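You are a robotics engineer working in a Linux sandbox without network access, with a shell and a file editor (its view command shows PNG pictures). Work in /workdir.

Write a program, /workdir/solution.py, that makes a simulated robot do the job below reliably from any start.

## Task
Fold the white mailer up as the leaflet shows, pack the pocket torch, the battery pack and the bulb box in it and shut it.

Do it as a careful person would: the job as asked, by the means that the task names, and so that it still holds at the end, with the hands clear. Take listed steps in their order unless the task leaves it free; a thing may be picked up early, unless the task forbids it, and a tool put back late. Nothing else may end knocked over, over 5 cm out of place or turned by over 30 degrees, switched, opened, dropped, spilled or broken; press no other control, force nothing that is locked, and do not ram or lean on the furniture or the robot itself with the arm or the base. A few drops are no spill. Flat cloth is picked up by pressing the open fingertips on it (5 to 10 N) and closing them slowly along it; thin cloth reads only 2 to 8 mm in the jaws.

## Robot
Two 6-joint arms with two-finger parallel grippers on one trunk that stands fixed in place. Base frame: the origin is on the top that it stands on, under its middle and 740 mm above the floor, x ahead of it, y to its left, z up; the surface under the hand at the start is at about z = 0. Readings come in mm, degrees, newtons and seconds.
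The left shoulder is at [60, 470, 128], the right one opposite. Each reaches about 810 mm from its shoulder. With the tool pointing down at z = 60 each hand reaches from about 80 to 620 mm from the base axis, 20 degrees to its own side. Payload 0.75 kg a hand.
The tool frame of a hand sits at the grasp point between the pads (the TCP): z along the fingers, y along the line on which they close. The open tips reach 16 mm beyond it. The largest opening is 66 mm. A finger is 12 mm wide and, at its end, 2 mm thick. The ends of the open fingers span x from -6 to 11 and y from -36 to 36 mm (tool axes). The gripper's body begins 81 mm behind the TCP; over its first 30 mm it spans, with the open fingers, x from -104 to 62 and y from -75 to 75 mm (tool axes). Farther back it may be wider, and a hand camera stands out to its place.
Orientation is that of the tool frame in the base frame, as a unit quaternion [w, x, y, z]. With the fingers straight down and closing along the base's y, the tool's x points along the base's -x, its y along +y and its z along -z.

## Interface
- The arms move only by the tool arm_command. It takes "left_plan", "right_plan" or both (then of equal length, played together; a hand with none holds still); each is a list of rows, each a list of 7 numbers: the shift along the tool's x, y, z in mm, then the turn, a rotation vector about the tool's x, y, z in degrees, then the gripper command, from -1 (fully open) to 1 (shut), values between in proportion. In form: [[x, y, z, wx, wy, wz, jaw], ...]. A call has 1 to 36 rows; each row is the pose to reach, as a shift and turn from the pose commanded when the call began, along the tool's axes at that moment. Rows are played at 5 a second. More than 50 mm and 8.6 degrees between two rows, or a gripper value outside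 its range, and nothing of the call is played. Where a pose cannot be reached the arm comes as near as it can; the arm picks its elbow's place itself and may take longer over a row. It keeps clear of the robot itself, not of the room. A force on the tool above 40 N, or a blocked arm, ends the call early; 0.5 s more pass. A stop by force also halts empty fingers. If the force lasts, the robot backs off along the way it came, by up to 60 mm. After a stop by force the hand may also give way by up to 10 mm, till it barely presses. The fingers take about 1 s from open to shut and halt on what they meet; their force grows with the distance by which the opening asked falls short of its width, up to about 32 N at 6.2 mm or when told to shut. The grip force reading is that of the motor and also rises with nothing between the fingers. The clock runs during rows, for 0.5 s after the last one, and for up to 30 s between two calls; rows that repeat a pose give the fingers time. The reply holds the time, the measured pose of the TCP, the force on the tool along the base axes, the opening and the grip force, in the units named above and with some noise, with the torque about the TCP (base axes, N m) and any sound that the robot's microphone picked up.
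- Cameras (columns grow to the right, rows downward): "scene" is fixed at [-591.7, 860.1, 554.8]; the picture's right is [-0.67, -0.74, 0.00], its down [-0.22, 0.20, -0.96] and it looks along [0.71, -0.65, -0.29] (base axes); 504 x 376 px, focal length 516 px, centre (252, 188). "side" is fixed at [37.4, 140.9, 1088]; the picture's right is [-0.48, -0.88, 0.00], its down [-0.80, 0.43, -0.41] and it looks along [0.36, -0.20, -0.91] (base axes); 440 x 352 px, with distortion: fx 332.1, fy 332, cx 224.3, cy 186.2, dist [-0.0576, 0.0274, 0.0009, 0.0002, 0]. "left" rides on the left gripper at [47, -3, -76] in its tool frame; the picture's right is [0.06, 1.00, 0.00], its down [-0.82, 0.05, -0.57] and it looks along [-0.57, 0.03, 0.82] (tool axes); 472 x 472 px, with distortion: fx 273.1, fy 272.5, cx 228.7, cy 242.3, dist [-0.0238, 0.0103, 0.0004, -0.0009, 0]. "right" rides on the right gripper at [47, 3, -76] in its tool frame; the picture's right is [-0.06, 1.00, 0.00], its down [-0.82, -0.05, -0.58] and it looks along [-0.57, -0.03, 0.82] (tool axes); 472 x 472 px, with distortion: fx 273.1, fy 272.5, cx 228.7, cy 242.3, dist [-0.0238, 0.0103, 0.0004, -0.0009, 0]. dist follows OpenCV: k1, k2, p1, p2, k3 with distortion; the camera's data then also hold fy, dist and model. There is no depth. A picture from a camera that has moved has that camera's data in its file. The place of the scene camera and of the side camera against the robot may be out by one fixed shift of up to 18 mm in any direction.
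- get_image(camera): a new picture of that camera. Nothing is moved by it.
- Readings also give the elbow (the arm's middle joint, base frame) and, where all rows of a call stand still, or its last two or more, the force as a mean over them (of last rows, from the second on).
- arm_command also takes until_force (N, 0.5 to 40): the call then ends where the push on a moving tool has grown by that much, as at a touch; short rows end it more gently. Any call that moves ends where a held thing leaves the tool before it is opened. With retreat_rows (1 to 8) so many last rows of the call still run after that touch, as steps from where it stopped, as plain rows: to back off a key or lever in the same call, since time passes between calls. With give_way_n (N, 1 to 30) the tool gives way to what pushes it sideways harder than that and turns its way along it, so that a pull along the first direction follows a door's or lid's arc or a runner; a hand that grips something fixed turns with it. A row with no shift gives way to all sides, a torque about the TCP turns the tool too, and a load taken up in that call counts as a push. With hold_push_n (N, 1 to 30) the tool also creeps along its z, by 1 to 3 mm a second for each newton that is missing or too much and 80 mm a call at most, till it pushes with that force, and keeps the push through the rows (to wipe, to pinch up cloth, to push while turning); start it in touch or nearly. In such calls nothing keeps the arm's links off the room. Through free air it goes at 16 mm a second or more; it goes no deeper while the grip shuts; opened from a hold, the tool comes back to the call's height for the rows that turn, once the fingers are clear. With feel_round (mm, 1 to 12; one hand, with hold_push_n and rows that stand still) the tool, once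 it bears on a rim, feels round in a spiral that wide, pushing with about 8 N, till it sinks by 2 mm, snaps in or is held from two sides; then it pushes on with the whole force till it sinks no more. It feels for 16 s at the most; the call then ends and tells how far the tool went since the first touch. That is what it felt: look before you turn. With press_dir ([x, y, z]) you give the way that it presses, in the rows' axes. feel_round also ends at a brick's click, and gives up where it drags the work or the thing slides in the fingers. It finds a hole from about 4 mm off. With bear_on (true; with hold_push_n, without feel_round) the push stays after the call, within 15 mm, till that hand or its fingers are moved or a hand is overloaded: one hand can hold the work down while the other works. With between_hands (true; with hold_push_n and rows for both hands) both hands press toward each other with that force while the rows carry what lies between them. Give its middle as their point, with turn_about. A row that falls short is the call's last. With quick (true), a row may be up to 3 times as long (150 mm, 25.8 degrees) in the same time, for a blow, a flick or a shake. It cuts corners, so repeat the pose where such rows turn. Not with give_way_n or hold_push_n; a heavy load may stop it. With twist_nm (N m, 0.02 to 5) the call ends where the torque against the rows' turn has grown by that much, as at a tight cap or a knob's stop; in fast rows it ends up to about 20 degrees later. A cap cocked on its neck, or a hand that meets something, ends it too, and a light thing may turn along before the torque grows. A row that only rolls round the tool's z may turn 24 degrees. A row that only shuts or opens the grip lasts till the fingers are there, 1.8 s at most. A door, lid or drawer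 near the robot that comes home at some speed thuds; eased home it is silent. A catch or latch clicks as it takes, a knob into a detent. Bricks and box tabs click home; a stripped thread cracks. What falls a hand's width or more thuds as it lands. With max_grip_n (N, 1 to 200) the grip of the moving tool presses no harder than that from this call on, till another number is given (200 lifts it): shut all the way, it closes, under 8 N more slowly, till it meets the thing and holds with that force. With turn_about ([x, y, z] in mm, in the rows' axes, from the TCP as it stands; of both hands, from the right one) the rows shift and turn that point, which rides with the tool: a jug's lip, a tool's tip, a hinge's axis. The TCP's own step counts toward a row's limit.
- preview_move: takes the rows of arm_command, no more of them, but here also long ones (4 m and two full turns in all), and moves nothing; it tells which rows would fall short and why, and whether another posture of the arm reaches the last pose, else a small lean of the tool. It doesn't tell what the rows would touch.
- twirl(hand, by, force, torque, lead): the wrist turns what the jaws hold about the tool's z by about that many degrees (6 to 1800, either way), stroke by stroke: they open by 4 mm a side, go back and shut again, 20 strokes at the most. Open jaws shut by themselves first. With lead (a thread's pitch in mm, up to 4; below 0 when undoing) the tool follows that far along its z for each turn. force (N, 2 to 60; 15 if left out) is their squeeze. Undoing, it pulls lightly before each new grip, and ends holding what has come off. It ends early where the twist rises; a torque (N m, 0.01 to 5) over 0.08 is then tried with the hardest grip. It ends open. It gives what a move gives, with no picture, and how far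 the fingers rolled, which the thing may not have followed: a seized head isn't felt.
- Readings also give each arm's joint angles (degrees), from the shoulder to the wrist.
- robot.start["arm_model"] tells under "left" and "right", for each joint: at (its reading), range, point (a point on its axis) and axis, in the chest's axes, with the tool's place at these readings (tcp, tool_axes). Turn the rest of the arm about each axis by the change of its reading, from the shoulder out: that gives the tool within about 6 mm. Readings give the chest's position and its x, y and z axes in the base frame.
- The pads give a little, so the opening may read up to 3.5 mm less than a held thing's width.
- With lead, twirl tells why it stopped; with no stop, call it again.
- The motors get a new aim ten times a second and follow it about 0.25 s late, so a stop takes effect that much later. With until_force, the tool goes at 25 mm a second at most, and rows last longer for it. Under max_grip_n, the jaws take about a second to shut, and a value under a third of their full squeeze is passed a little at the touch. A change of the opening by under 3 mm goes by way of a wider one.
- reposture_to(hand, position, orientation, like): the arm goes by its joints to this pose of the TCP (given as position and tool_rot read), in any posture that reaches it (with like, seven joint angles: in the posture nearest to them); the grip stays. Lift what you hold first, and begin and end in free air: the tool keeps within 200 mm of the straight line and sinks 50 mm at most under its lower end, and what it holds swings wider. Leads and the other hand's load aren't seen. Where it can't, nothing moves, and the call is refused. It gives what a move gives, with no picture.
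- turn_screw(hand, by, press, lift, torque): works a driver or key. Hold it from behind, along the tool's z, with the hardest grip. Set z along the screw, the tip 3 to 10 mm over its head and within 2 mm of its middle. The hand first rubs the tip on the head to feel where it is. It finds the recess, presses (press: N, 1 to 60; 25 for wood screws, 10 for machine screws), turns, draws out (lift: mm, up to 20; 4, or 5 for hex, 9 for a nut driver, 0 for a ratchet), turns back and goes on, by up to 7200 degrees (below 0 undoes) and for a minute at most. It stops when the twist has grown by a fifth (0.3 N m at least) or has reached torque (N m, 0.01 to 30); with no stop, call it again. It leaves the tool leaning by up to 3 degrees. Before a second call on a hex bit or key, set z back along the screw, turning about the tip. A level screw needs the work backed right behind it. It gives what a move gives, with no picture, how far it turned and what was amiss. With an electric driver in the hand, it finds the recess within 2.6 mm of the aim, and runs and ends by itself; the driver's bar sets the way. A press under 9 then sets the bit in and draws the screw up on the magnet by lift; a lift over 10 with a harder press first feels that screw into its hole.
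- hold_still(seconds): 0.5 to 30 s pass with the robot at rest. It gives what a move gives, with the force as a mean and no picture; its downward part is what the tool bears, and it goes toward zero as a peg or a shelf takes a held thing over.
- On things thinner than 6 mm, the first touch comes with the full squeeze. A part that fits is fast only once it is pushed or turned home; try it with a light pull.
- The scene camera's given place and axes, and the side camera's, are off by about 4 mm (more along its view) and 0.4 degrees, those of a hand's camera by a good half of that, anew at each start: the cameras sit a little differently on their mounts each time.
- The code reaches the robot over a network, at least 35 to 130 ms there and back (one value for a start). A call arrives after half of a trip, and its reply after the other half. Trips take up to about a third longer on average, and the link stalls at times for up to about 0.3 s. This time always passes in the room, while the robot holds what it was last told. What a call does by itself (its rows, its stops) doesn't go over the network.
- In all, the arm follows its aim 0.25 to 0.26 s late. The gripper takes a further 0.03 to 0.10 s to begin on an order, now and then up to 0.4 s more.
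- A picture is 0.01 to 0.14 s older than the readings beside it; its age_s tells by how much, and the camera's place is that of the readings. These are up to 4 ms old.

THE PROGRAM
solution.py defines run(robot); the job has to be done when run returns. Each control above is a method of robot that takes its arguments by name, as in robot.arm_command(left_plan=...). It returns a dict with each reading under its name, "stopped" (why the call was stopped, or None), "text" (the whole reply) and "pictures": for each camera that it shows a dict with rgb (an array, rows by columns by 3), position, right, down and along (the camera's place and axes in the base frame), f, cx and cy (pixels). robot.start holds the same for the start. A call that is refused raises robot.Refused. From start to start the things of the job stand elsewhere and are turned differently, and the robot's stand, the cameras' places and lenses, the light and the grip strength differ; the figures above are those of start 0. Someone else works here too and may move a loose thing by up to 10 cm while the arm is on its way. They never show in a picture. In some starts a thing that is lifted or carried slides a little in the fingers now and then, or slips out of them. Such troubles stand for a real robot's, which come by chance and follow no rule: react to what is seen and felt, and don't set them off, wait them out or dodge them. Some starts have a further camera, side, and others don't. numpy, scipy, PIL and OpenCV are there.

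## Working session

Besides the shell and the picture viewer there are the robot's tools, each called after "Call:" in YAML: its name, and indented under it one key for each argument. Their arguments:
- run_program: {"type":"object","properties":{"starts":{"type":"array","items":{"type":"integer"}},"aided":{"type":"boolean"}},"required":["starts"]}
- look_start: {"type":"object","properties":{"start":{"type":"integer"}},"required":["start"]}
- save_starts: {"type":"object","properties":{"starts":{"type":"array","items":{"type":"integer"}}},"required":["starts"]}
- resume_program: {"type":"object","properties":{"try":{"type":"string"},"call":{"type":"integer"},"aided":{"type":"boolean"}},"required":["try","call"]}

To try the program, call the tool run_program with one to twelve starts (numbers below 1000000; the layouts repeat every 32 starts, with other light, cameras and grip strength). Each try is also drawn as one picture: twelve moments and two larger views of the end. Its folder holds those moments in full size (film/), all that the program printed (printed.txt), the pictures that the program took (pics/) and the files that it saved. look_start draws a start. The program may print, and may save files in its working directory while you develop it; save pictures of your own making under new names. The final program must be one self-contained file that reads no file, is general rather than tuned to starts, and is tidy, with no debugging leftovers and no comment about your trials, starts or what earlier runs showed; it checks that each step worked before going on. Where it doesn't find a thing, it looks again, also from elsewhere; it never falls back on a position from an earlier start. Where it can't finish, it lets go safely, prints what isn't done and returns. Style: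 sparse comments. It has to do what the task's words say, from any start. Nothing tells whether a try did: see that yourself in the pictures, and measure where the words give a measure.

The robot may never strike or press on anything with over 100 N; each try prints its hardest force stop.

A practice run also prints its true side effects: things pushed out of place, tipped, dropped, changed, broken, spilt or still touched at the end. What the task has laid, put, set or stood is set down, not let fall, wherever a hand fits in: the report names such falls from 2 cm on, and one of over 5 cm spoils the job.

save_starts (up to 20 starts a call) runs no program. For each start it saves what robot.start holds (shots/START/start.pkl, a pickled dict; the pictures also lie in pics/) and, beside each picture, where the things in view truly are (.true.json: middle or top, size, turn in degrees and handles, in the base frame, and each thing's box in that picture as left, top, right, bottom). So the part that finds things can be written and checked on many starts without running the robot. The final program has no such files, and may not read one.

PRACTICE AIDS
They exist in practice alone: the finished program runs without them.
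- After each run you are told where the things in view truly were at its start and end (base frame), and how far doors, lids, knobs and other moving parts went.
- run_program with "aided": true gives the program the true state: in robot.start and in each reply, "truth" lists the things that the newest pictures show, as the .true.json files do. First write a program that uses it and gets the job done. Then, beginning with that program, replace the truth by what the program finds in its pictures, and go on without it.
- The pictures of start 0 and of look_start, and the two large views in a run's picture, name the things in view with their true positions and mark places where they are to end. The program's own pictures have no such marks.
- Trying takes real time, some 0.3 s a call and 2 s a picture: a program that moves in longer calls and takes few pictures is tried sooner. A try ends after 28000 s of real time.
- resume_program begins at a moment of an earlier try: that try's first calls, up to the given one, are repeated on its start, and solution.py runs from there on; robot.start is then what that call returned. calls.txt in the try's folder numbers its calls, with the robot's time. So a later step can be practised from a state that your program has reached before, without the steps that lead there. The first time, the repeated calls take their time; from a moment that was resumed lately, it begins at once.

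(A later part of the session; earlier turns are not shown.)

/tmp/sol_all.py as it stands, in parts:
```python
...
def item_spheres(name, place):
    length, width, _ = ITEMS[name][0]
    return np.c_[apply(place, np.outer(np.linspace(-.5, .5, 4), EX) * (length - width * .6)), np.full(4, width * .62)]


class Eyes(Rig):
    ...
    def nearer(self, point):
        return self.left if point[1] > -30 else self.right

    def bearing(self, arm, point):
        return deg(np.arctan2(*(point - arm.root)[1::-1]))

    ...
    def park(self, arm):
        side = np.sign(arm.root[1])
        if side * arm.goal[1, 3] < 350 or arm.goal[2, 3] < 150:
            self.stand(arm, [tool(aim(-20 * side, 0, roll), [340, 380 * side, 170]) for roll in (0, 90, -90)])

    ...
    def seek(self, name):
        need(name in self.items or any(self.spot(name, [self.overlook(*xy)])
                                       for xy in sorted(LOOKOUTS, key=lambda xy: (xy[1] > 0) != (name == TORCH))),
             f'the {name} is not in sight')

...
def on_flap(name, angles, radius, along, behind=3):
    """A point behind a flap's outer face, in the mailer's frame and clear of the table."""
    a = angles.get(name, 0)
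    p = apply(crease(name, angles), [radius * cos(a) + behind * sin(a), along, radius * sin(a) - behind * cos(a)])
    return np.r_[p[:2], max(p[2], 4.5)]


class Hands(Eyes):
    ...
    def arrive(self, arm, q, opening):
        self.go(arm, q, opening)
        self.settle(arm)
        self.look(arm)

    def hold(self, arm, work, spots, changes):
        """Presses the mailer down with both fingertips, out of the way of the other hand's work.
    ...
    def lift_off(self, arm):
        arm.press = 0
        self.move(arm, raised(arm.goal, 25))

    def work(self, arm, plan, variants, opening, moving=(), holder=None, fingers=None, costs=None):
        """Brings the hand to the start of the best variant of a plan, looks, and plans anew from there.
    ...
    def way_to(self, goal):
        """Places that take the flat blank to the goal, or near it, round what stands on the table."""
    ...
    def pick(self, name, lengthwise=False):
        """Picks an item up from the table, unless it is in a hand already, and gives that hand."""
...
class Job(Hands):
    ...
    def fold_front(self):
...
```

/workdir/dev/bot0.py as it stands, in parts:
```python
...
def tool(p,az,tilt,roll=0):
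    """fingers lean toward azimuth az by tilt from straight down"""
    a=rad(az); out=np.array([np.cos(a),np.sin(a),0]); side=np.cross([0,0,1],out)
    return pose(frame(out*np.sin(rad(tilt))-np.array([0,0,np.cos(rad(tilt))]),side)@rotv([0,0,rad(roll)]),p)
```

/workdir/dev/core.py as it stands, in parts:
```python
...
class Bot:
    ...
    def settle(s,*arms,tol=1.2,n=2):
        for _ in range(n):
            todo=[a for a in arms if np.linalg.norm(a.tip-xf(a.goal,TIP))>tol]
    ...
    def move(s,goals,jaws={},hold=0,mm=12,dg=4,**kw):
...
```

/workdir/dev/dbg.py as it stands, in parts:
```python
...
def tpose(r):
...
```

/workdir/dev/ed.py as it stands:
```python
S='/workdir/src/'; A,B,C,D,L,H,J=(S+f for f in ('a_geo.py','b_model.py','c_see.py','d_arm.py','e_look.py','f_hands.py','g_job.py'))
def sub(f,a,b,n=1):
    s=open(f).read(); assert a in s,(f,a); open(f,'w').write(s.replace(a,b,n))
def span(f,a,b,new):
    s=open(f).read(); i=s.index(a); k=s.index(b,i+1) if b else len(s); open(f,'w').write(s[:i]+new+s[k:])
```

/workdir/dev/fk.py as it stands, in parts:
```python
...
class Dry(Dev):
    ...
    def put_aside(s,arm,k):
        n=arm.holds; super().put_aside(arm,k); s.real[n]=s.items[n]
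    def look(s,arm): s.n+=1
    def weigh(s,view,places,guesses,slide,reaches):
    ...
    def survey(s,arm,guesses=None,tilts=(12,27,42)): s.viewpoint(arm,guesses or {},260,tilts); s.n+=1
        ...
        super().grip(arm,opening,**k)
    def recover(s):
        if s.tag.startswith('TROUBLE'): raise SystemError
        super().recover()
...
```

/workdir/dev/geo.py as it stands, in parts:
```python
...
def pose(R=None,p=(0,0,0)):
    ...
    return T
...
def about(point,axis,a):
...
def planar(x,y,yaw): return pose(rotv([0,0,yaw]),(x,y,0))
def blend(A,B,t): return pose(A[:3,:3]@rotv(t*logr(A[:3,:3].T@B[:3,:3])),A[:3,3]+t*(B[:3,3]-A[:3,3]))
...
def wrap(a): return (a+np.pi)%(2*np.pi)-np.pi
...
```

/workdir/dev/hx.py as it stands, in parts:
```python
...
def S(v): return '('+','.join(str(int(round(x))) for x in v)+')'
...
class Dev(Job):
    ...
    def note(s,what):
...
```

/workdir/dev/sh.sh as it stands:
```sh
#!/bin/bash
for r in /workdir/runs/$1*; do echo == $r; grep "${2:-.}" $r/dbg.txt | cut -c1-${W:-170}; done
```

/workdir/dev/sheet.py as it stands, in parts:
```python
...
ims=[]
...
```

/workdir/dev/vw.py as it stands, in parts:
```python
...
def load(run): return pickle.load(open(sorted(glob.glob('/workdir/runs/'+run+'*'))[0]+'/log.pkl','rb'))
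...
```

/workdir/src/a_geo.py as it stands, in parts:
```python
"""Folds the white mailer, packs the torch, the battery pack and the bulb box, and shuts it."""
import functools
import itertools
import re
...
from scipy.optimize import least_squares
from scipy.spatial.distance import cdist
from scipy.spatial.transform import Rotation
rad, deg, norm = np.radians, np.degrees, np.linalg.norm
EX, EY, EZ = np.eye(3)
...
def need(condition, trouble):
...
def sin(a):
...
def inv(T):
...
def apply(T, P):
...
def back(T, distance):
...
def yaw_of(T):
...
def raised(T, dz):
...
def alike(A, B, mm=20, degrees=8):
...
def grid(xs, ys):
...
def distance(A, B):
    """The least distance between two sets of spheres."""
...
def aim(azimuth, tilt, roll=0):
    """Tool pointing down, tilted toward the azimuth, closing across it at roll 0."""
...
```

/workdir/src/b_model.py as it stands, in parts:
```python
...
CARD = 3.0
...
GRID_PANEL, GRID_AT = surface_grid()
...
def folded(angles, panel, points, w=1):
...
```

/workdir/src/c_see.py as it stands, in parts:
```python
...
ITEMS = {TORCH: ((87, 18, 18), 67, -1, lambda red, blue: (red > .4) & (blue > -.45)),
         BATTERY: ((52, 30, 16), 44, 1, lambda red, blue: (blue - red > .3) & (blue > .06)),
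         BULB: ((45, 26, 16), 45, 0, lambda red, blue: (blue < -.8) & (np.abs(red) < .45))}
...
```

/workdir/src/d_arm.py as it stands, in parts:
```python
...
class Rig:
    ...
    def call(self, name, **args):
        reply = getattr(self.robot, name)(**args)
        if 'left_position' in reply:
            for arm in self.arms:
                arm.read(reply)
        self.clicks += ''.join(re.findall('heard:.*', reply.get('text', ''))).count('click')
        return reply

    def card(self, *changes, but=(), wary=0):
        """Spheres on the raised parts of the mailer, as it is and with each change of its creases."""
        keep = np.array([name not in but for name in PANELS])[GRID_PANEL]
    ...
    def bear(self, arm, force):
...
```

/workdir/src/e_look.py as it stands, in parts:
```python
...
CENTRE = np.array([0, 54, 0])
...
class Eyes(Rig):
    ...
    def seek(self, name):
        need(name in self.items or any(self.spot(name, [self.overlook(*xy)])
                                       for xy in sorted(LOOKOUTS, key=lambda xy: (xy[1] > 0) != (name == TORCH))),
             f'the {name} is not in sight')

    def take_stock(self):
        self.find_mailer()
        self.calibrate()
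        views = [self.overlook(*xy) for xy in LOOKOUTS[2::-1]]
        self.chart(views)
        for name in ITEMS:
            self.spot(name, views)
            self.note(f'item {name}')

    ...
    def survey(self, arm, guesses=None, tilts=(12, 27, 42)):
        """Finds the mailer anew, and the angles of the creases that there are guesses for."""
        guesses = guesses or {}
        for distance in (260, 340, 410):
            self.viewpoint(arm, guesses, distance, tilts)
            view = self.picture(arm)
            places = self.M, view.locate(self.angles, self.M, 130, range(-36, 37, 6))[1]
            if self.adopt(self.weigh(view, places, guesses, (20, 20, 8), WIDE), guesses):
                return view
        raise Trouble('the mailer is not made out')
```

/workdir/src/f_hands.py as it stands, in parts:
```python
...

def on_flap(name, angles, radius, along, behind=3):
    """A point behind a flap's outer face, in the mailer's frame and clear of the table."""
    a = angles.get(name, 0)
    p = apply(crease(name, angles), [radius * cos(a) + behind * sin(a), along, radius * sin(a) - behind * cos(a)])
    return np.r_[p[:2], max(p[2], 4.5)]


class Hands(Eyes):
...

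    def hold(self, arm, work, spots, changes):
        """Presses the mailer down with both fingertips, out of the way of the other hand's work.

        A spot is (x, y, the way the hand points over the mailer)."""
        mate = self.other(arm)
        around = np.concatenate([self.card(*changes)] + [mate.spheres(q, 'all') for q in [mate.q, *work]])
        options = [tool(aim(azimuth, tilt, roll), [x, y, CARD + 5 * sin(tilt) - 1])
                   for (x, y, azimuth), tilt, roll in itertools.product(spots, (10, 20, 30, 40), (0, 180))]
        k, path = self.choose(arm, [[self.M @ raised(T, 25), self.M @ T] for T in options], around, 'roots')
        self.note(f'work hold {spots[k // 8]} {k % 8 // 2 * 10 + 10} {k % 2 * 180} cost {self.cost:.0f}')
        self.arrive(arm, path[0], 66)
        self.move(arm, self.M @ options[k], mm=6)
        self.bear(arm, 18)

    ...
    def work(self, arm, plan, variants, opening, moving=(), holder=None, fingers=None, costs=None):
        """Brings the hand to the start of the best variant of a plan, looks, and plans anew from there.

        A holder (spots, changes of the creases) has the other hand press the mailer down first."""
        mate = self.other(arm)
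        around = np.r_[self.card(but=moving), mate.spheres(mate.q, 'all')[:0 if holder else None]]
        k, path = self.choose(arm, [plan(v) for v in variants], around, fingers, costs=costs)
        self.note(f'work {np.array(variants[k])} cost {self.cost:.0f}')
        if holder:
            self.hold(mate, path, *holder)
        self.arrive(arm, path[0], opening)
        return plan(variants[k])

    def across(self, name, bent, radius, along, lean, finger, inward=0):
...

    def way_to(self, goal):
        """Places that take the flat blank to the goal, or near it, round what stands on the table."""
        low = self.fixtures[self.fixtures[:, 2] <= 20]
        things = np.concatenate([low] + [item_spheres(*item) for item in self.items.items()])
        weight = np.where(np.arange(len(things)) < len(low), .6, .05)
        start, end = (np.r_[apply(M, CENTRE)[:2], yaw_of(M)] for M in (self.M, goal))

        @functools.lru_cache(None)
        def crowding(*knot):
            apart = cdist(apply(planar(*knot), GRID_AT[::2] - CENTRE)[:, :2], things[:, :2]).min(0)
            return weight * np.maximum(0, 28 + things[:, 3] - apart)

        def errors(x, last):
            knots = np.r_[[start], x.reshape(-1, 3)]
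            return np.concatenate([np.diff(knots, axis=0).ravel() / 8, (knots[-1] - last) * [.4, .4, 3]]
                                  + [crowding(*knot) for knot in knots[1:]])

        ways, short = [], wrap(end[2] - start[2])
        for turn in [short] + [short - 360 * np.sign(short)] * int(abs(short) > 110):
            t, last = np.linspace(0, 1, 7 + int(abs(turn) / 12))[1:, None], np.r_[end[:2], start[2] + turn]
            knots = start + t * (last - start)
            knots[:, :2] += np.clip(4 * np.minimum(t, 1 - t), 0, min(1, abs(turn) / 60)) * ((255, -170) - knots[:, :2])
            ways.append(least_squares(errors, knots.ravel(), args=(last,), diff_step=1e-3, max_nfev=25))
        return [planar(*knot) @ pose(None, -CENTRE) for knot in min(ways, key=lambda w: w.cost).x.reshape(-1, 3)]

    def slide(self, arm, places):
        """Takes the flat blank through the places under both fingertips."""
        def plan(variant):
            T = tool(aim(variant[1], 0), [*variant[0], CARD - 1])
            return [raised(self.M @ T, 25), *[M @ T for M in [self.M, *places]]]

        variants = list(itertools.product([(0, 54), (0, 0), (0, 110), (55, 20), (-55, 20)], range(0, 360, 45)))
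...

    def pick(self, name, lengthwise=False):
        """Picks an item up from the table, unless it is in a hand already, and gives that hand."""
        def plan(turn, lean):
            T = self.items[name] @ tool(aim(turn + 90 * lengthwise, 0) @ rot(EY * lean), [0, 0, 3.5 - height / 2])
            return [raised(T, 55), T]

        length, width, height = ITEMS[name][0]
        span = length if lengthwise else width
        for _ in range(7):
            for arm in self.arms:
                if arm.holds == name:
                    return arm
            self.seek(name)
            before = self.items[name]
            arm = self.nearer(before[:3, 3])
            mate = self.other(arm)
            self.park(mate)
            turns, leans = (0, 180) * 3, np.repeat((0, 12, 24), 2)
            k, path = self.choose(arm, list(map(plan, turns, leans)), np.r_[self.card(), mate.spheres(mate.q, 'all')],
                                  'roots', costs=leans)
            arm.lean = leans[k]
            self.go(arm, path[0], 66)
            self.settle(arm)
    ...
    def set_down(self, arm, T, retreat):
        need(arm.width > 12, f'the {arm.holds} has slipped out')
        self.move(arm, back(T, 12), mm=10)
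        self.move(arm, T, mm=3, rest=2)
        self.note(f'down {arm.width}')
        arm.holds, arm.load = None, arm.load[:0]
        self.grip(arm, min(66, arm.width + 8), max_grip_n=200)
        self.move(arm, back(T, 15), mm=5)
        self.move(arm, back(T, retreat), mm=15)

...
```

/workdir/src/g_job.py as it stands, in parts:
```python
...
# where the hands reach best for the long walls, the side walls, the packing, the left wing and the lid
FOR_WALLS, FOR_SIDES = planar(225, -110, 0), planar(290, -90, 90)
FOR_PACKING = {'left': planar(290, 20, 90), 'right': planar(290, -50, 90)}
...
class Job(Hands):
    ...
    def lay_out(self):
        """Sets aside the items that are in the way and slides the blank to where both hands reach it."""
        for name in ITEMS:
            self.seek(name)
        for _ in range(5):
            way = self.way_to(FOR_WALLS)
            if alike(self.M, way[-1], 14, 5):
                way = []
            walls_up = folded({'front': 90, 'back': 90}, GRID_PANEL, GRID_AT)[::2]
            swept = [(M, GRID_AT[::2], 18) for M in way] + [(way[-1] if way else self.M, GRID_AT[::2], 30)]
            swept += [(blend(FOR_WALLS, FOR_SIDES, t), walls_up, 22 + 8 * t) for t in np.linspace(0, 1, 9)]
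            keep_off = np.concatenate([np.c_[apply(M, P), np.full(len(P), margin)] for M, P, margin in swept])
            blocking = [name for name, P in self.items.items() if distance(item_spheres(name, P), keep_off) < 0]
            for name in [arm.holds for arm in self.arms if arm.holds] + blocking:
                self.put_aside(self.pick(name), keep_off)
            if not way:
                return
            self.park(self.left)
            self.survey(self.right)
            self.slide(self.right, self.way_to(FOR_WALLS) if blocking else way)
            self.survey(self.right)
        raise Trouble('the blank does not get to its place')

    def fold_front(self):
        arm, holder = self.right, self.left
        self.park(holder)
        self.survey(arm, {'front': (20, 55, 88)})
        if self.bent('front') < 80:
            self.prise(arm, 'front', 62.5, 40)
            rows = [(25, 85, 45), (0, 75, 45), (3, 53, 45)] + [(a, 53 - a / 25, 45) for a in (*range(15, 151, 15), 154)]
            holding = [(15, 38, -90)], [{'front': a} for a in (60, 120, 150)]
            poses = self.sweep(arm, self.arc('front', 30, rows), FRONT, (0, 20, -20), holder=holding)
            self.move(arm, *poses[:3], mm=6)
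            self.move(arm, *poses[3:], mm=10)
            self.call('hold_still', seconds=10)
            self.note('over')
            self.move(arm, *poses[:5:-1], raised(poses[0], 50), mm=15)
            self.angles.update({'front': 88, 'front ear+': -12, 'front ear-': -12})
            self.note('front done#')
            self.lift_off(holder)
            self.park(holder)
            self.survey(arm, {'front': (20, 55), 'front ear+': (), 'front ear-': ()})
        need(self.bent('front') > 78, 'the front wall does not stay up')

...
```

```bash
cd /workdir; python3 - <<'E'
import sys; sys.path.insert(0,'dev')
from ed import *
span(H,"    def way_to(self, goal):","    def pick(",'''    def way_to(self, goal):
        """Places that take the flat blank to the goal: a shift, a turn about its middle and another shift."""
        low = self.fixtures[self.fixtures[:, 2] <= 20]
        things = np.concatenate([low] + [item_spheres(*item) for item in self.items.items()])
        weight = np.where(np.arange(len(things)) < len(low), 1, .06)
        start, end = (np.r_[apply(M, CENTRE)[:2], yaw_of(M)] for M in (self.M, goal))

        def cost(way):
            knots = np.concatenate([np.linspace(a, b, 1 + int(norm((b - a) / (30, 30, 8))), endpoint=False)
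                                    for a, b in zip(way, way[1:])])
            local = np.array([apply(inv(planar(*knot)), things[:, :3]) for knot in knots]) + CENTRE
            apart = BLANK.query(local[..., :2])[0].min(0)
            crowding = weight * np.maximum(0, 22 + things[:, 3] - apart)
            return crowding.max() + crowding.sum() / 5 + (len(knots) + 4 * np.any(way[1] != start)) / 3, knots

        short, hubs = wrap(end[2] - start[2]), grid(range(215, 336, 20), range(-200, -59, 20)).reshape(-1, 3)[:, :2]
        hubs = [*hubs] + [start[:2]] * int(norm(hubs - start[:2], axis=1).min() < 25 or abs(short) < 4)
        turns = [short] + [short - 360 * np.sign(short)] * int(abs(short) > 110)
        way = min((np.array([start, [*hub, start[2]], [*hub, start[2] + turn], [*end[:2], start[2] + turn]])
                   for hub in hubs for turn in turns), key=lambda way: cost(way)[0])
        return np.diff(way, axis=0), [planar(*knot) @ pose(None, -CENTRE) for knot in cost(way)[1]]

    def slide(self, step):
        """Shifts the flat blank by x and y under the right hand, or turns it about a fingertip of the left."""
        def plan(k):
            spot, tilt, roll = variants[k]
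            points = [apply(self.M @ blend(np.eye(4), motion, 0) if False else self.M @ part(t), [*spot, CARD - 1 + 4 * sin(tilt)])
                      for t in np.linspace(0, 1, 9)]
            poses = [tool(aim(self.bearing(arm, p), tilt, roll), p) for p in points]
            return [raised(poses[0], 25), *poses, raised(poses[-1], 25)]
''')
span(H,"    def slide(self, step):","    def pick(",'''    def slide(self, step):
        """Shifts the flat blank under the right fingertips, or turns it about the left ones; the step is x, y, yaw."""
        def moved(t):
            return pose(None, np.r_[step[:2] * t, 0]) @ self.M @ about(CENTRE, EZ * step[2] * t)

        def plan(k):
            spot, tilt, roll = variants[k]
            spot = np.r_[spot, CARD - 1 + 4 * sin(tilt)]
            points = [apply(moved(t), spot + (spot - CENTRE) * t / 60) for t in np.linspace(0, 1, 11)]
            poses = [tool(aim(self.bearing(self.right, p), tilt, roll), p) for p in points]
            return [raised(poses[0], 25), *poses, raised(poses[-1], 25)]

        spots, holder = [CENTRE[:2]], None
        if step[2]:
            toward = self.bearing(self.left, self.M[:3, 3]) - yaw_of(self.M)
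            spots = sorted(RIM_SPOTS, key=lambda spot: max(apply(moved(t), [*spot, 0])[1] for t in (0, 1)))[:3]
            holder = [(*CENTRE[:2], toward + more) for more in (0, 30, -30)], [], 0, 10
        variants = list(itertools.product(spots, (0, 15, 30), (0, 90, -90)))
        poses = self.work(self.right, plan, range(len(variants)), 0, holder=holder, costs=np.arange(len(variants)) // 9 * 4)
        self.move(self.right, *poses[:2], mm=6)
        self.bear(self.right, 10)
        self.move(self.right, *poses[2:-1], rest=2)
        self.M = moved(1)
        self.note('slid')
        for arm in self.arms[0 if holder else 1:]:
            self.lift_off(arm)

''')
sub(H,"def hold(self, arm, work, spots, changes):","def hold(self, arm, work, spots, changes, opening=66, force=18):")
sub(H,"self.arrive(arm, path[0], 66)\n        self.move(arm, self.M @ options[k], mm=6)\n        self.bear(arm, 18)","self.arrive(arm, path[0], opening)\n        self.move(arm, self.M @ options[k], mm=6)\n        self.bear(arm, force)")
sub(H,"def on_flap(","BLANK = KDTree(GRID_AT[:, :2])\nRIM_SPOTS = [(0, 245), (0, -85), *itertools.product((190, -190), [0]), *itertools.product((105, -105), (-80, 170))]\n\n\ndef on_flap(")
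sub(A,"from scipy.spatial.distance","from scipy.spatial import KDTree\nfrom scipy.spatial.distance")
sub(A,"import functools\n","")
span(J,"        for name in ITEMS:\n            self.seek(name)\n        for _ in range(5):","    def fold_front",'''        walls_up = folded({'front': 90, 'back': 90}, GRID_PANEL, GRID_AT)[::2]
        later = [(blend(FOR_WALLS, FOR_SIDES, t), walls_up, 22 + 8 * t) for t in np.linspace(0, 1, 9)]
        later.append((FOR_WALLS, GRID_AT[::2], 30))
        for _ in range(9):
            self.park(self.left)
            self.survey(self.right)
            steps, places = self.way_to(FOR_WALLS)
            swept = later + [(M, GRID_AT[::2], 18) for M in places]
            keep_off = np.concatenate([np.c_[apply(M, P), np.full(len(P), margin)] for M, P, margin in swept])
            for name in ITEMS:
                if self.holder(name) or distance(item_spheres(name, self.seek(name)), keep_off) < 0:
                    self.put_aside(self.pick(name), keep_off)
            self.note(f'view steps {steps.ravel()}')
            if alike(self.M, FOR_WALLS, 14, 5):
                return
            step = steps.sum(0) * [1, 1, 0] if abs(steps[1, 2]) < 4 else steps[0] if norm(steps[0]) > 15 else steps[1]
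            self.park(self.left)
            self.slide(step / np.ceil(max(1, abs(step[2]) / 100)))
        need(alike(self.M, FOR_WALLS, 35, 10), 'the blank does not get to its place')

''')
sub(J,"planar(225, -110, 0)","planar(218, -118, 0)")
sub(L,"""             f'the {name} is not in sight')
""","""             f'the {name} is not in sight')
        return self.items[name]
""")
sub(H,"""            for arm in self.arms:
                if arm.holds == name:
                    return arm
            self.seek(name)
            before = self.items[name]
            arm = self.nearer(before[:3, 3])
""","""            if self.holder(name):
                return self.holder(name)
            arm = self.nearer(self.seek(name)[:3, 3])
""")
sub(H,"    def pick(","    def holder(self, name):\n        return next((arm for arm in self.arms if arm.holds == name), None)\n\n    def pick(")
sub(J,"""                self.seek(name)
                arm = self.nearer(self.items[name][:3, 3])
""","""                arm = self.nearer(self.seek(name)[:3, 3])
""")
sub(H,"""        self.move(arm, back(T, 12), mm=10)
""","""        self.move(arm, back(T, 12), mm=10)
        self.settle(arm, 2)
""")
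sub(L,"""        for distance in (260, 340, 410):
""","""        for distance, span, turn in ((260, 130, 36), (340, 160, 180), (410, 220, 180)):
""")
sub(L,"self.M, 130, range(-36, 37, 6))[1]","self.M, span, range(-turn, turn + 1, 6))[1]")
sub('/workdir/dev/fk.py',"    def look(s,arm)","    def seek(s,name): return s.items.setdefault(name,s.real[name])\n    def look(s,arm)")
sub('/workdir/dev/fk.py',"    def recover(s):","    def fold_front(s):\n        if os.environ.get('SHORT'): raise SystemError\n        super().fold_front()\n    def recover(s):")
E
cat > dev/dry.sh <<'E'
#!/bin/bash
cd /workdir/dev; export OMP_NUM_THREADS=1 OPENBLAS_NUM_THREADS=1
M='look,over,front done,raised,dwelt,back done,ear,prised,rim,rolled,turn,side done,shut ,wing,tuck,seized,carried,gripped,down,put,STEP the,STEP sh,STEP fi,view leaf'
timeout 570 python3 fk.py "$1" "$M" > /tmp/d0.txt 2>&1 & timeout 570 python3 fk.py "$2" "$M" > /tmp/d1.txt 2>&1; wait; cat /tmp/d0.txt /tmp/d1.txt > /tmp/d.txt
E
chmod +x dev/dry.sh; SHORT=1 dev/dry.sh '[0,2]' '[1]'; cut -c1-150 /tmp/d.txt
```

```text
 20 item pocket torch: (424,51)
 20 item battery pack: (329,-509)
 20 item bulb box: (358,-428)
 20 STEP laying the blank ready: r(165,111,296) e(0,0,0) F(1,0,0) clock 32
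 25 item pocket torch: (424,51)
 35 item pocket torch: (495,115)
 39 item bulb box: (358,-428)
 49 item bulb box: (495,-395)
 49 view steps [ -9.   54.9   0.    0.    0.   92.  -57.  116.    0. ]:
 49 work 0 cost 2:
 56 slid: r(0,54,2) e(0,0,0) F(1,0,0)
 61 view steps [  0.   0.   0.   0.   0.  92. -57. 116.   0.]:
 61 work 9 cost 7:
 61 work hold (np.int64(0), np.int64(54), np.float64(45.95334612293958)) 40 0 cost 5:
 73 slid: r(193,-1,2) e(0,0,0) F(0,0,0)
 81 view steps [  0.   0.   0.   0.   0.   0. -57. 116.   0.]:
 81 work 1 cost 2:
 88 slid: r(0,54,2) e(0,0,0) F(0,0,0)
 92 view steps [0. 0. 0. 0. 0. 0. 0. 0. 0.]:
start 0 time 133 calls 92 cpu 3
 21 item pocket torch: (390,185)
 21 item battery pack: (231,-447)
 21 item bulb box: (353,-453)
 21 STEP laying the blank ready: r(147,-127,296) e(0,0,0) F(1,0,0) clock 34
 23 view steps [  0.    0.    0.    0.    0.   22.  -49.2 113.9   0. ]:
 23 work 2 cost 3:
 23 work hold (np.int64(0), np.int64(54), np.float64(-83.00218553177122)) 40 0 cost 18:
 36 slid: r(107,-82,2) e(0,0,0) F(1,0,0)
 43 view steps [  0.    0.    0.    0.    0.    0.  -49.2 113.9   0. ]:
 43 work 2 cost 1:
 49 slid: r(0,54,2) e(0,0,0) F(1,0,0)
 53 view steps [0. 0. 0. 0. 0. 0. 0. 0. 0.]:
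start 2 time 76 calls 53 cpu 2
 20 item pocket torch: (307,119)
 20 item battery pack: (308,-503)
 20 item bulb box: (391,-470)
 20 STEP laying the blank ready: r(-82,231,296) e(0,0,0) F(0,1,0) clock 32
 25 item pocket torch: (307,119)
 35 item pocket torch: (405,190)
 35 view steps [ -19.9   50.6    0.     0.     0.  -167.   -57.    96.     0. ]:
 37 work 2 cost 1:
 43 slid: r(0,54,2) e(0,0,0) F(0,1,0)
 47 view steps [   0.    0.    0.    0.    0. -167.  -57.   96.    0.]:
 47 work 2 cost 1:
 47 work hold (np.int64(0), np.int64(54), np.float64(-265.5249384088562)) 30 180 cost 5:
 58 slid: r(-107,172,2) e(0,0,0) F(-1,0,0)
 66 view steps [  0.    0.    0.    0.    0.  -83.5 -57.   96.    0. ]:
 66 work 23 cost 10:
 66 work hold (np.int64(0), np.int64(54), np.float64(-120.60395630464996)) 40 0 cost 5:
 78 slid: r(0,-87,3) e(0,0,0) F(0,-1,0)
 86 view steps [  0.   0.   0.   0.   0.   0. -57.  96.   0.]:
 86 work 5 cost 3:
 93 slid: r(0,54,3) e(0,0,0) F(0,-1,0)
 98 view steps [0. 0. 0. 0. 0. 0. 0. 0. 0.]:
start 1 time 137 calls 98 cpu 3
```

```bash
cd /workdir; SHORT=1 dev/dry.sh 'range(3,18)' 'range(18,32)'; awk '/^start/{print $2": "s" t"$4; s=""} /STEP lay/{on=1} /^start/{on=0} on&&/item/{s=s" "substr($3,1,3)$5} on&&/slid/{s=s" slid"} /cost/{c=$0; sub(/.*cost /,"",c); if (c+0>20) s=s" COST"c} /TROUBLE|close|Error|CAL/{s=s" "$0}' /tmp/d.txt | cut -c1-220
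```

```text
3:  poc(383,174) poc(480,145) bat(245,-477) bat(315,-500) slid slid t117
4:  poc(302,99) poc(405,190) slid COST38: slid slid t127
5:  slid slid slid slid t110
6:  poc(173,201) poc(180,280) slid slid t93
7:  poc(201,99) poc(210,250) bat(318,-445) bat(270,-485) slid slid slid t138
8:  bat(192,-331) bat(240,-395) slid slid slid t107
9:     close 15 left -3 STEP finding the things poc(318,93) poc(525,205) bat(334,-423) bat(225,-500) slid slid slid t135
10:  poc(350,129) poc(540,205) slid slid slid t107
11:  poc(264,122) poc(120,235) bul(496,-287) bul(525,-230) slid slid slid t131
12:  poc(327,112) poc(390,205) slid slid slid slid slid t153
13:  poc(317,92) poc(405,190) slid slid t93
14:  poc(318,127) poc(390,205) bat(215,-424) bat(285,-455) slid slid slid slid t157
15:  bat(416,-280) bat(255,-485) bul(313,-386) bul(630,-455) slid slid slid t131
16:  poc(457,69) poc(465,160) bat(277,-437) bat(240,-485) slid slid slid slid t154
17:    CAL only 4 left poc(275,24) poc(465,145) bat(374,-396) bat(435,-350) slid slid COST36: slid slid t147
18:  poc(386,130) poc(450,220) slid slid slid slid slid t153
19:  poc(292,118) poc(390,205) slid slid t93
20:  slid slid slid slid t124
21:  poc(296,142) poc(405,190) bat(424,-351) bat(480,-410) bul(308,-428) bul(270,-500)  64 TROUBLE the right hand has no way to work at [ 340. -336.   43.]: r(293,125,59) e(0,0,0) F(0,0,0) t89
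22:  poc(409,81) poc(480,160) slid slid t101
23:  slid slid slid slid t116
24:  poc(274,133) poc(375,205) slid slid slid t115
25:  poc(350,54) poc(450,160) slid slid t99
26:  poc(246,139) poc(210,250) slid slid slid t105
27:  poc(382,63) poc(465,145) slid slid t97
28:  poc(304,148) poc(420,190) slid slid slid t105
29:  poc(382,66) poc(465,145) bul(460,-293) bul(480,-380) slid slid slid t140
30:  poc(428,126) poc(525,175) slid slid slid t109
31:     close 13 left 0 STEP finding the things poc(338,85) poc(435,175) slid slid COST39: slid slid t132
```

```bash
cd /workdir; WHY=30 TOP=2 SHORT=1 dev/dry.sh '[21,12]' '[17,4]'; grep -v "item\|slid\|STEP" /tmp/d.txt | sed 's/np.[a-z]*64//g' | cut -c1-150
```

```text
 63 view steps [  0.    0.    0.    0.    0.   96.  -11.7 137.6   0. ]:
      0 the right hand cannot reach [  86. -288.   43.] q(82,-21,149,-180,-51,-180)
      0 the right hand cannot reach [  86. -288.   43.] q(82,-21,149,0,51,0)
At laying the blank ready: the right hand has no way to work at [ 340. -336.   43.]
 64 TROUBLE the right hand has no way to work at [ 340. -336.   43.]: r(293,125,59) e(0,0,0) F(0,0,0)
start 21 time 89 calls 64 cpu 2
 35 view steps [  27.8   85.2    0.     0.     0.  -102.   -17.   136.     0. ]:
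 37 work 2 cost 2:
 48 view steps [  20.   40.    0.    0.    0. -102.  -37.   96.    0.]:
 48 work 0 cost 2:
 60 view steps [   0.    0.    0.    0.    0. -102.  -37.   96.    0.]:
 60 work 14 cost 6:
 60 work hold ((0), (54), (-200.17378049024995)) 30 180 cost 5:
 79 view steps [  0.   0.   0.   0.   0. -51. -37.  96.   0.]:
 79 work 11 cost 5:
 79 work hold ((0), (54), (-91.35926443355282)) 40 0 cost 5:
 98 view steps [  0.   0.   0.   0.   0.   0. -37.  96.   0.]:
 98 work 5 cost 3:
110 view steps [ 0.  0.  0.  0.  0.  0.  0. -0.  0.]:
start 12 time 153 calls 110 cpu 3
      0 fast 0 room 34 q5 66 clear -7 at 0/3 sph16 -7 vs (227,280,300) q(90,36,62,-2,66,79)
      1 fast 0 room 36 q5 69 clear -18 at 0/3 sph16 -18 vs (227,280,300) q(92,34,63,-3,69,81)
  CAL only 4 left
 48 view steps [ 60.8  88.8   0.    0.    0.  -78.  -17.  116.    0. ]:
 48 work 2 cost 2:
 60 view steps [ 20.  20.   0.   0.   0. -78. -37.  96.   0.]:
 60 work 2 cost 3:
 72 view steps [  0.   0.   0.   0.   0. -78. -37.  96.   0.]:
 72 work 23 cost 11:
      23 fast 3 room 23 q5 37 clear -1 at 1/3 sph11 -1 vs (25,0,123) q(66,45,65,33,39,127)
      23 fast 3 room 23 q5 37 clear -1 at 0/3 sph11 -1 vs (25,0,123) q(66,45,65,-147,-39,-53)
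 72 work hold ((0), (54), (-176.86959885311256)) 40 180 cost 36:
 93 view steps [  0.   0.   0.   0.   0.   0. -37.  96.   0.]:
 93 work 5 cost 3:
105 view steps [0. 0. 0. 0. 0. 0. 0. 0. 0.]:
start 17 time 147 calls 105 cpu 3
 35 view steps [   8.2  -10.9    0.     0.     0.  -158.   -37.    96.     0. ]:
 37 work 2 cost 1:
 37 work hold ((0), (54), (-228.00880884720783)) 40 0 cost 4:
 56 view steps [  8.2 -10.9   0.    0.    0.  -79.  -37.   96.    0. ]:
 56 work 23 cost 11:
      23 fast 3 room 25 q5 35 clear -1 at 0/3 sph11 -1 vs (23,0,123) q(66,42,70,35,37,125)
      23 fast 3 room 25 q5 35 clear -1 at 0/3 sph11 -1 vs (23,0,123) q(66,42,70,-145,-37,-55)
 56 work hold ((0), (54), (-178.1440714748354)) 40 180 cost 38:
 77 view steps [  0.    0.    0.    0.    0.    0.  -28.8  85.1   0. ]:
 77 work 5 cost 3:
 89 view steps [0. 0. 0. 0. 0. 0. 0. 0. 0.]:
start 4 time 127 calls 89 cpu 3
```

```bash
cd /workdir; python3 - <<'E'
import sys; sys.path.insert(0,'dev')
from ed import *
sub(H,"""            apart = BLANK.query(local[..., :2])[0].min(0)
            crowding = weight * np.maximum(0, 22 + things[:, 3] - apart)
            return crowding.max() + crowding.sum() / 5 + (len(knots) + 4 * np.any(way[1] != start)) / 3, knots
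""","""            crowding = weight * np.maximum(0, 22 + things[:, 3] - BLANK.query(local[..., :2])[0])
            return crowding.max(1).sum() + len(knots) + 6 * np.any(way[1] != start), knots
""")
sub(H,"RIM_SPOTS = [(0, 245), (0, -85), *itertools.product((190, -190), [0]), *itertools","RIM_SPOTS = [(0, 245), (190, 0), (-190, 0), *itertools")
sub(H,"(0, 15, 30), (0, 90, -90)))","(0, 15, 30, -20), (0, 90, -90)))")
sub(H,"// 9 * 4)","// 12 * 4)")
sub(J,"abs(step[2]) / 100","abs(step[2]) / 85")
sub(J,"for _ in range(9):\n            self.park","for _ in range(11):\n            self.park")
E
cat > dev/sum.sh <<'E'
awk '/^start/{print $2": "s" t"$4; s=""} /STEP lay/{on=1} /^start|STEP pack/{on=0} on&&/item/{s=s" "substr($3,1,3)$5} on&&/slid/{s=s" slid"} /cost/{c=$0; sub(/.*cost /,"",c); if (c+0>'${1:-20}') s=s" COST"c$1} /TROUBLE|close|Error|CAL/{s=s" "$0}' /tmp/d.txt | cut -c1-220
E
SHORT=1 dev/dry.sh 'range(0,16)' 'range(16,32)'; sh dev/sum.sh
```

```text
0:  poc(424,51) poc(495,115) bul(358,-428) bul(495,-395) slid slid slid slid t160
1:  poc(307,119) poc(405,190) COST34:37 slid slid slid slid t141
2:  slid slid t78
3:  poc(383,174) poc(480,145) bat(245,-477) bat(315,-500) slid slid slid t142
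4:  poc(302,99) poc(405,190) slid slid slid t126
5:  slid slid slid slid t110
6:  poc(173,201) poc(180,280) slid slid t99
7:  poc(201,99) poc(210,250) bat(318,-445) bat(270,-485) slid slid slid t140
8:  bat(192,-331) bat(240,-395) slid slid slid t107
9:     close 15 left -3 STEP finding the things poc(318,93) poc(525,205) bat(334,-423) bat(225,-500) slid slid slid t131
10:  poc(350,129) poc(540,205) slid slid slid t109
11:  poc(264,122) poc(120,235) bul(496,-287) bul(525,-230) slid slid slid t131
12:  poc(327,112) poc(390,205) bul(424,-448) bul(525,-500) slid slid slid slid t161
13:  poc(317,92) poc(405,190) slid slid t95
14:  poc(318,127) poc(390,205) bat(215,-424) bat(285,-455) slid slid slid slid t159
15:  bat(416,-280) bat(225,-425) bul(313,-386) bul(630,-455) slid bat(225,-425) bat(240,-485) slid slid slid slid t191
16:  poc(457,69) poc(465,160) bat(277,-437) bat(240,-485) slid slid slid slid t154
17:    CAL only 4 left poc(275,24) poc(465,145) bat(374,-396) bat(435,-350) slid COST24:60 slid slid t133
18:  poc(386,130) poc(450,220) slid slid slid slid t133
19:  poc(292,118) poc(390,205) slid slid t93
20:  slid slid slid slid slid t148
21:  poc(296,142) poc(405,190) bat(424,-351) bat(480,-410) bul(308,-428) bul(240,-455) slid slid slid slid t173
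22:  poc(409,81) poc(480,160) bat(303,-429) bat(285,-485) slid slid slid slid t155
23:  slid slid slid slid t118
24:  poc(274,133) poc(375,205) bul(250,-402) bul(315,-440) slid slid slid slid t160
25:  poc(350,54) poc(450,160) slid slid t103
26:  poc(246,139) poc(210,250) bat(437,-363) bat(510,-350) slid slid slid t127
27:  poc(382,63) poc(465,145) slid slid slid t117
28:  poc(304,148) poc(420,190) slid slid slid t107
29:  poc(382,66) poc(465,145) bul(460,-293) bul(480,-380) slid slid slid slid t170
30:  poc(428,126) poc(525,175) slid slid slid t111
31:     close 13 left 0 STEP finding the things poc(338,85) poc(435,175) slid slid slid t116
```

Call:
run_program:
  starts: [0]
  aided: true

```text
start 0: the program ran to its end; ended at 291 s after 221 calls; force stops 3, the hardest at 40 N; side effects: none; picture: runs/045_start0/film.png
truly, at the start (base frame, mm): white mailer middle [230.0, -233.0, 2.0], turned -92.0 degrees; pocket torch middle [424.0, 51.0, 9.0], turned 81.0 degrees; white mailer inside top [234.0, -233.0, 3.0], turned -92.0 degrees; battery pack middle [329.0, -509.0, 8.0], turned -26.0 degrees; bulb box middle [358.0, -428.0, 8.0], turned 8.0 degrees; lens disc middle [408.0, 435.0, 9.0], turned -90.0 degrees; reflector cup middle [328.0, 435.0, 12.0], turned -90.0 degrees; driver block middle [503.0, 440.0, 13.0], turned -90.0 degrees; lens disc middle [408.0, 360.0, 9.0], turned -90.0 degrees; alloy thumb nut middle [483.0, 380.0, 9.0], turned 90.0 degrees; reflector cup middle [328.0, 360.0, 12.0], turned -90.0 degrees; lamp module middle [258.0, 435.0, 8.0], turned -90.0 degrees; lamp module middle [258.0, 360.0, 8.0], turned -90.0 degrees; lens disc middle [408.0, 285.0, 9.0], turned -90.0 degrees; alloy thumb nut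 middle [533.0, 335.0, 9.0], turned 90.0 degrees; reflector cup middle [328.0, 285.0, 12.0], turned -90.0 degrees
truly, at the end (base frame, mm): white mailer middle [302.0, -254.0, 2.0], turned -14.0 degrees; pocket torch middle [490.0, 129.0, 9.0], turned 52.0 degrees; white mailer inside top [303.0, -250.0, 3.0], turned -14.0 degrees; battery pack middle [329.0, -509.0, 8.0], turned -26.0 degrees; bulb box middle [419.0, -469.0, 8.0], turned 0.0 degrees; reflector cup middle [328.0, 360.0, 12.0], turned -90.0 degrees; reflector cup middle [328.0, 435.0, 12.0], turned -90.0 degrees; lens disc middle [408.0, 360.0, 9.0], turned -90.0 degrees; white mailer right front ear middle [386.0, -361.0, 2.0], turned to 0.0 degrees (shut 90.0, open 0.0); lens disc middle [408.0, 435.0, 9.0], turned -90.0 degrees; lamp module middle [258.0, 360.0, 8.0], turned -90.0 degrees; white mailer front wall middle [281.0, -335.0, 2.0], turned to 0.0 degrees (shut 90.0, open 0.0); reflector cup middle [328.0, 285.0, 12.0], turned -90.0 degrees; lamp module middle [258.0, 435.0, 8.0], turned -90.0 degrees; lens disc middle [408.0, 285.0, 9.0], turned -90.0 degrees; lamp module middle [258.0, 285.0, 8.0], turned -90.0 degrees
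truly, parts that move: white mailer back wall turns from 90 (shut) to 0 (open) degrees: -0 at the start, -0 to 0.1 on the way, 0 at the end; white mailer right back ear turns from 90 (shut) to 0 (open) degrees: 0 at the start, 0 to 0.4 on the way, 0.4 at the end; white mailer right outer wall turns from 90 (shut) to 0 (open) degrees: -0 at the start, -0 to 0.1 on the way, 0 at the end; white mailer front wall turns from 90 (shut) to 0 (open) degrees: 0 at the start, 0 to 0.1 on the way, 0 at the end; white mailer lid turns from 90 (shut) to 0 (open) degrees: -0 at the start, -0 to -0 on the way, 0 at the end; white mailer left back ear turns from 90 (shut) to 0 (open) degrees: 0 at the start, 0 to 0.1 on the way, 0.1 at the end; white mailer right wall top turns from 90 (shut) to 0 (open) degrees: 0 at the start, -0.4 to 0 on the way, -0.1 at the end; white mailer left outer wall turns from 90 (shut) to 0 (open) degrees: -0 at the start, -0 to -0 on the way, 0 at the end
At laying the blank ready: stopped in row 4 (right hand): the force on the tool passed its limit at 40 N (the readings are from after the stop); the commanded pose is now the measured one
At laying the blank ready: stopped in row 4 (right hand): the force on the tool passed its limit at 40 N (the readings are from after the stop); the commanded pose is now the measured one
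At laying the blank ready: stopped in row 8 (right hand): the force on the tool passed its limit at 40 N (the readings are from after the stop); the commanded pose is now the measured one
At laying the blank ready: a move fell short
Not done: laying the blank ready, the front wall, the back wall, the left ears, the right ears, the right wall, the left wall, packing, the left wing, the tuck flap, the right wing, shutting
```

```bash
cd /workdir; dev/sh.sh 045 | sed 's/np.[a-z]*64//g' | tail -n +16
```

```text
 31 item pocket torch: (425,27) err(-23,-4,180)
 31 item battery pack: (331,-513) err(-4,3,0)
 31 item bulb box: (361,-434) err(2,-6,179)
 31 STEP laying the blank ready: M(-2,-5,0) r(164,106,299) e(0,0,1) F(-4,5,3) clock 41
 33 look 643 0.81 0.00 : M(-2,-4,0)
 38 item pocket torch: (430,51) err(-1,6,0)
 42 item pocket torch: (429,50) err(0,5,0)
 47 gripped 15.8: M(-2,-4,0) l(-294,182,1) e(0,-2,-2) F(-5,-3,2)
 55 down 15.8: M(-2,-4,0) l(-375,246,4) e(1,0,0) F(1,2,2) poc(-376,239,11,144,6) bat(270,107,8,66,0) bul(187,133,8,100,0)
 58 item pocket torch: (495,130) err(-4,3,0)
 62 item bulb box: (360,-432) err(2,-5,180)
 67 gripped 24.8: M(-2,-4,0) r(192,136,3) e(1,0,-1) F(0,1,3)
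 74 down 24.8: M(-2,-4,0) r(228,197,5) e(2,0,0) F(-1,1,2) poc(-375,240,9,144,1) bat(270,107,8,66,0) bul(226,196,10,92,0)
 77 item bulb box: (420,-470) err(1,-1,-180)
 77 view steps [-12.4  37.4   0.    0.    0.   92.5 -57.  136.    0. ]: M(-2,-4,0)
 77 work 0 cost 1: M(-2,-4,0)
 83 look 20 1.00 0.00 : M(-2,-4,0)
 86 slid: M(5,1,1) r(5,58,3) e(5,4,1) F(8,-1,11)
 91 look 616 0.80 0.00 : M(-3,-4,0)
 91 view steps [  0.    0.    0.    0.    0.   91.  -62.4 142.5   0. ]: M(-3,-4,0)
 91 work 9 cost 2: M(-3,-4,0)
 91 work hold ((0), (54), (14.811553354621068)) 40 0 cost 5: M(-3,-4,0)
 97 look 130 0.88 0.00 : M(-4,-7,1)
105 look 104 0.81 0.00 : M(-3,-1,0)
  108 !! stopped in row 4 (right hand): the force on the tool passed its limit at 40 N (the readings are from after the stop); the commanded pose is now the measured one
109 TROUBLE stopped in row 4 (right hand): the force on the tool passed its limit at 40 N (the readings are from after the stop); the commanded pose is now the measured o
115 STEP laying the blank ready: M(0,0,1) r(184,20,55) e(0,-1,-1) F(0,-1,-4) clock 149
120 look 515 0.83 0.00 : M(-2,-4,1)
120 view steps [  0.    0.    0.    0.    0.   90.5 -62.8 145.5   0. ]: M(-2,-4,1)
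120 work 9 cost 2: M(-2,-4,1)
120 work hold ((0), (54), (14.301258036334573)) 40 0 cost 5: M(-2,-4,1)
125 look 132 0.90 0.00 : M(-4,-7,1)
131 look 109 0.84 0.00 : M(-3,-1,0)
  134 !! stopped in row 4 (right hand): the force on the tool passed its limit at 40 N (the readings are from after the stop); the commanded pose is now the measured one
135 TROUBLE stopped in row 4 (right hand): the force on the tool passed its limit at 40 N (the readings are from after the stop); the commanded pose is now the measured o
141 STEP laying the blank ready: M(2,0,1) r(186,22,56) e(1,-1,0) F(1,-1,-3) clock 182
146 look 515 0.82 0.00 : M(-2,-3,0)
146 view steps [  0.    0.    0.    0.    0.   89.4 -63.3 149.    0. ]: M(-2,-3,0)
146 work 9 cost 2: M(-2,-3,0)
146 work hold ((0), (54), (13.133367287735396)) 40 0 cost 4: M(-2,-3,0)
151 look 123 0.84 0.00 : M(-4,-7,1)
159 look 101 0.85 0.00 : M(-2,-1,0)
  162 !! stopped in row 8 (right hand): the force on the tool passed its limit at 40 N (the readings are from after the stop); the commanded pose is now the measured one
163 TROUBLE stopped in row 8 (right hand): the force on the tool passed its limit at 40 N (the readings are from after the stop); the commanded pose is now the measured o
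169 STEP laying the blank ready: M(5,7,5) r(190,47,56) e(1,-2,-1) F(-1,-1,-3) clock 217
174 look 489 0.84 0.00 : M(-3,-3,0)
174 view steps [  0.    0.    0.    0.    0.   84.1 -70.9 152.1   0. ]: M(-3,-3,0)
174 work 9 cost 3: M(-3,-3,0)
174 work hold ((0), (54), (8.338009360576677)) 40 0 cost 35: M(-3,-3,0)
179 look 139 0.89 0.00 : M(-5,-6,1)
187 look 101 0.91 0.00 : M(-2,-3,0)
190 slid: M(14,12,-15) r(103,-88,5) e(-3,-5,4) F(-13,-7,20)
198 look 716 0.81 0.00 : M(-6,-1,0)
198 view steps [   0.     0.     0.     0.     0.    14.6 -104.4  141.3    0. ]: M(-6,-1,0)
198 work 9 cost 3: M(-6,-1,0)
198 work hold ((0), (54), (-56.517264832851616)) 40 0 cost 6: M(-6,-1,0)
203 look 138 0.89 0.00 : M(-7,4,-1)
  205 !!  left hand out of reach, approached as far as the arm can: row 1 (row 1: the arm would meet the other arm; short by 15.0 mm and 2.0 degrees)
206 TROUBLE a move fell short: M(-6,3,-1) l(1,52,7) e(0,0,0) F(-8,13,4)
```

```bash
cd /workdir; cat dev/lg.py; cat > dev/lg.py <<'E'
import sys
from vw import *
L=load(sys.argv[1])
for e in L:
    if int(sys.argv[2])<=e['n']<=int(sys.argv[3]) and 'left_position' in e['r']:
        I=inv(e['M']); o=f"{e['n']} {e['name'][:5]} {e['tag'][:12]}"
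        for h in ('left','right'):
            if len(sys.argv)>4 and sys.argv[4]!=h[0]: continue
            a=e['arms'][h]; o+=f" | {h[0]}{S(apply(I@a['T'],[4,0,16]))} F{S(I[:3,:3]@e['r'][h+'_ft_force'])} w{a['width']:.0f}"
        P=tpose(e['r']); o+=f" M{S([*(I@P)[:2,3],yaw_of(I@P)])}" if P is not None else ''
        print(o,e['r'].get('clock'))
E
python3 dev/lg.py 045 97 110; python3 dev/lg.py 045 187 191; R=330 python3 dev/sheet.py 045 '109,163,206' 420 3
```

```text
import sys
from hx import *
run=sorted(glob.glob('/workdir/runs/'+sys.argv[1]+'*'))[-1]; L=pickle.load(open(run+'/log.pkl','rb'))
for e in L:
    r=e['r']
    if not int(sys.argv[2])<=e['n']<=int(sys.argv[3]) or 'left_position' not in r: continue
    I=inv(e['M']); o=f"{e['n']} {e['name'][:3]} {e['tag'][:12]}"
    for h,a in e['arms'].items():
        if len(sys.argv)>4 and h[0]!=sys.argv[4]: continue
        o+=f" | {h[0]} {apply(I@a['T'],[4,0,16])} F{S(I[:3,:3]@r[h+'_ft_force'])} q{S(a['q'])} dq{a['want']-a['q']} w{a['width']:.0f}"
    m=truth(r); print(o,S(apply(I,m['centre'])) if m else '',r['stopped'] or '')
98 arm_c look 130 0.8 | l(1,54,6) F(-11,-4,2) w0 | r(77,65,137) F(0,0,1) w66 M(-3,-7,1) 129.8
99 arm_c look 130 0.8 | l(1,54,6) F(-11,-5,9) w0 | r(77,65,137) F(-1,0,1) w66 M(-3,-7,1) 130.6
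100 arm_c look 130 0.8 | l(1,54,6) F(-10,-4,9) w0 | r(77,65,137) F(1,-2,0) w0 M(-3,-7,1) 132.2
101 repos look 130 0.8 | l(1,54,6) F(-11,-3,10) w0 | r(189,0,207) F(-2,4,2) w0 M(-3,-7,1) 133.7
102 repos look 130 0.8 | l(1,54,6) F(-10,-3,9) w0 | r(190,0,26) F(-2,1,2) w0 M(-3,-7,1) 135.2
103 arm_c look 130 0.8 | l(1,54,6) F(-10,-3,9) w0 | r(188,-2,25) F(-2,5,-2) w0 M(-3,-7,1) 136.3
104 arm_c look 130 0.8 | l(1,54,6) F(-8,-3,10) w0 | r(189,-3,24) F(2,-5,-1) w0 M(-3,-7,1) 137.3
106 arm_c look 104 0.8 | l(2,60,6) F(-8,-3,9) w0 | r(191,-1,4) F(-1,-1,22) w0 M(-3,-1,0) 139.4
107 arm_c look 104 0.8 | l(2,60,6) F(-8,-4,9) w0 | r(191,-1,4) F(1,1,30) w0 M(-3,-1,0) 140.3
108 arm_c look 104 0.8 | l(2,60,6) F(-9,-3,0) w0 | r(192,2,5) F(1,0,3) w1 M(-2,-1,0) 141.7
110 repos TROUBLE stop | l(2,60,6) F(-10,-4,2) w0 | r(192,2,5) F(2,0,2) w0 M(-2,-1,0) 142.7
188 arm_c look 101 0.9 | l(4,59,6) F(-1,-1,7) w0 | r(106,-81,5) F(2,-1,25) w0 M(-2,-3,0) 242.4
189 arm_c look 101 0.9 | l(4,59,6) F(-2,-1,7) w0 | r(106,-81,5) F(2,1,30) w0 M(-2,-3,0) 243.3
190 arm_c look 101 0.9 | l(2,69,6) F(-1,1,6) w0 | r(151,142,5) F(6,-13,18) w0 M(44,64,69) 250.3
191 arm_c slid | l(10,54,26) F(1,-4,-3) w0 | r(104,-87,5) F(-11,-6,18) w0 M(14,12,-15) 251.6
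```

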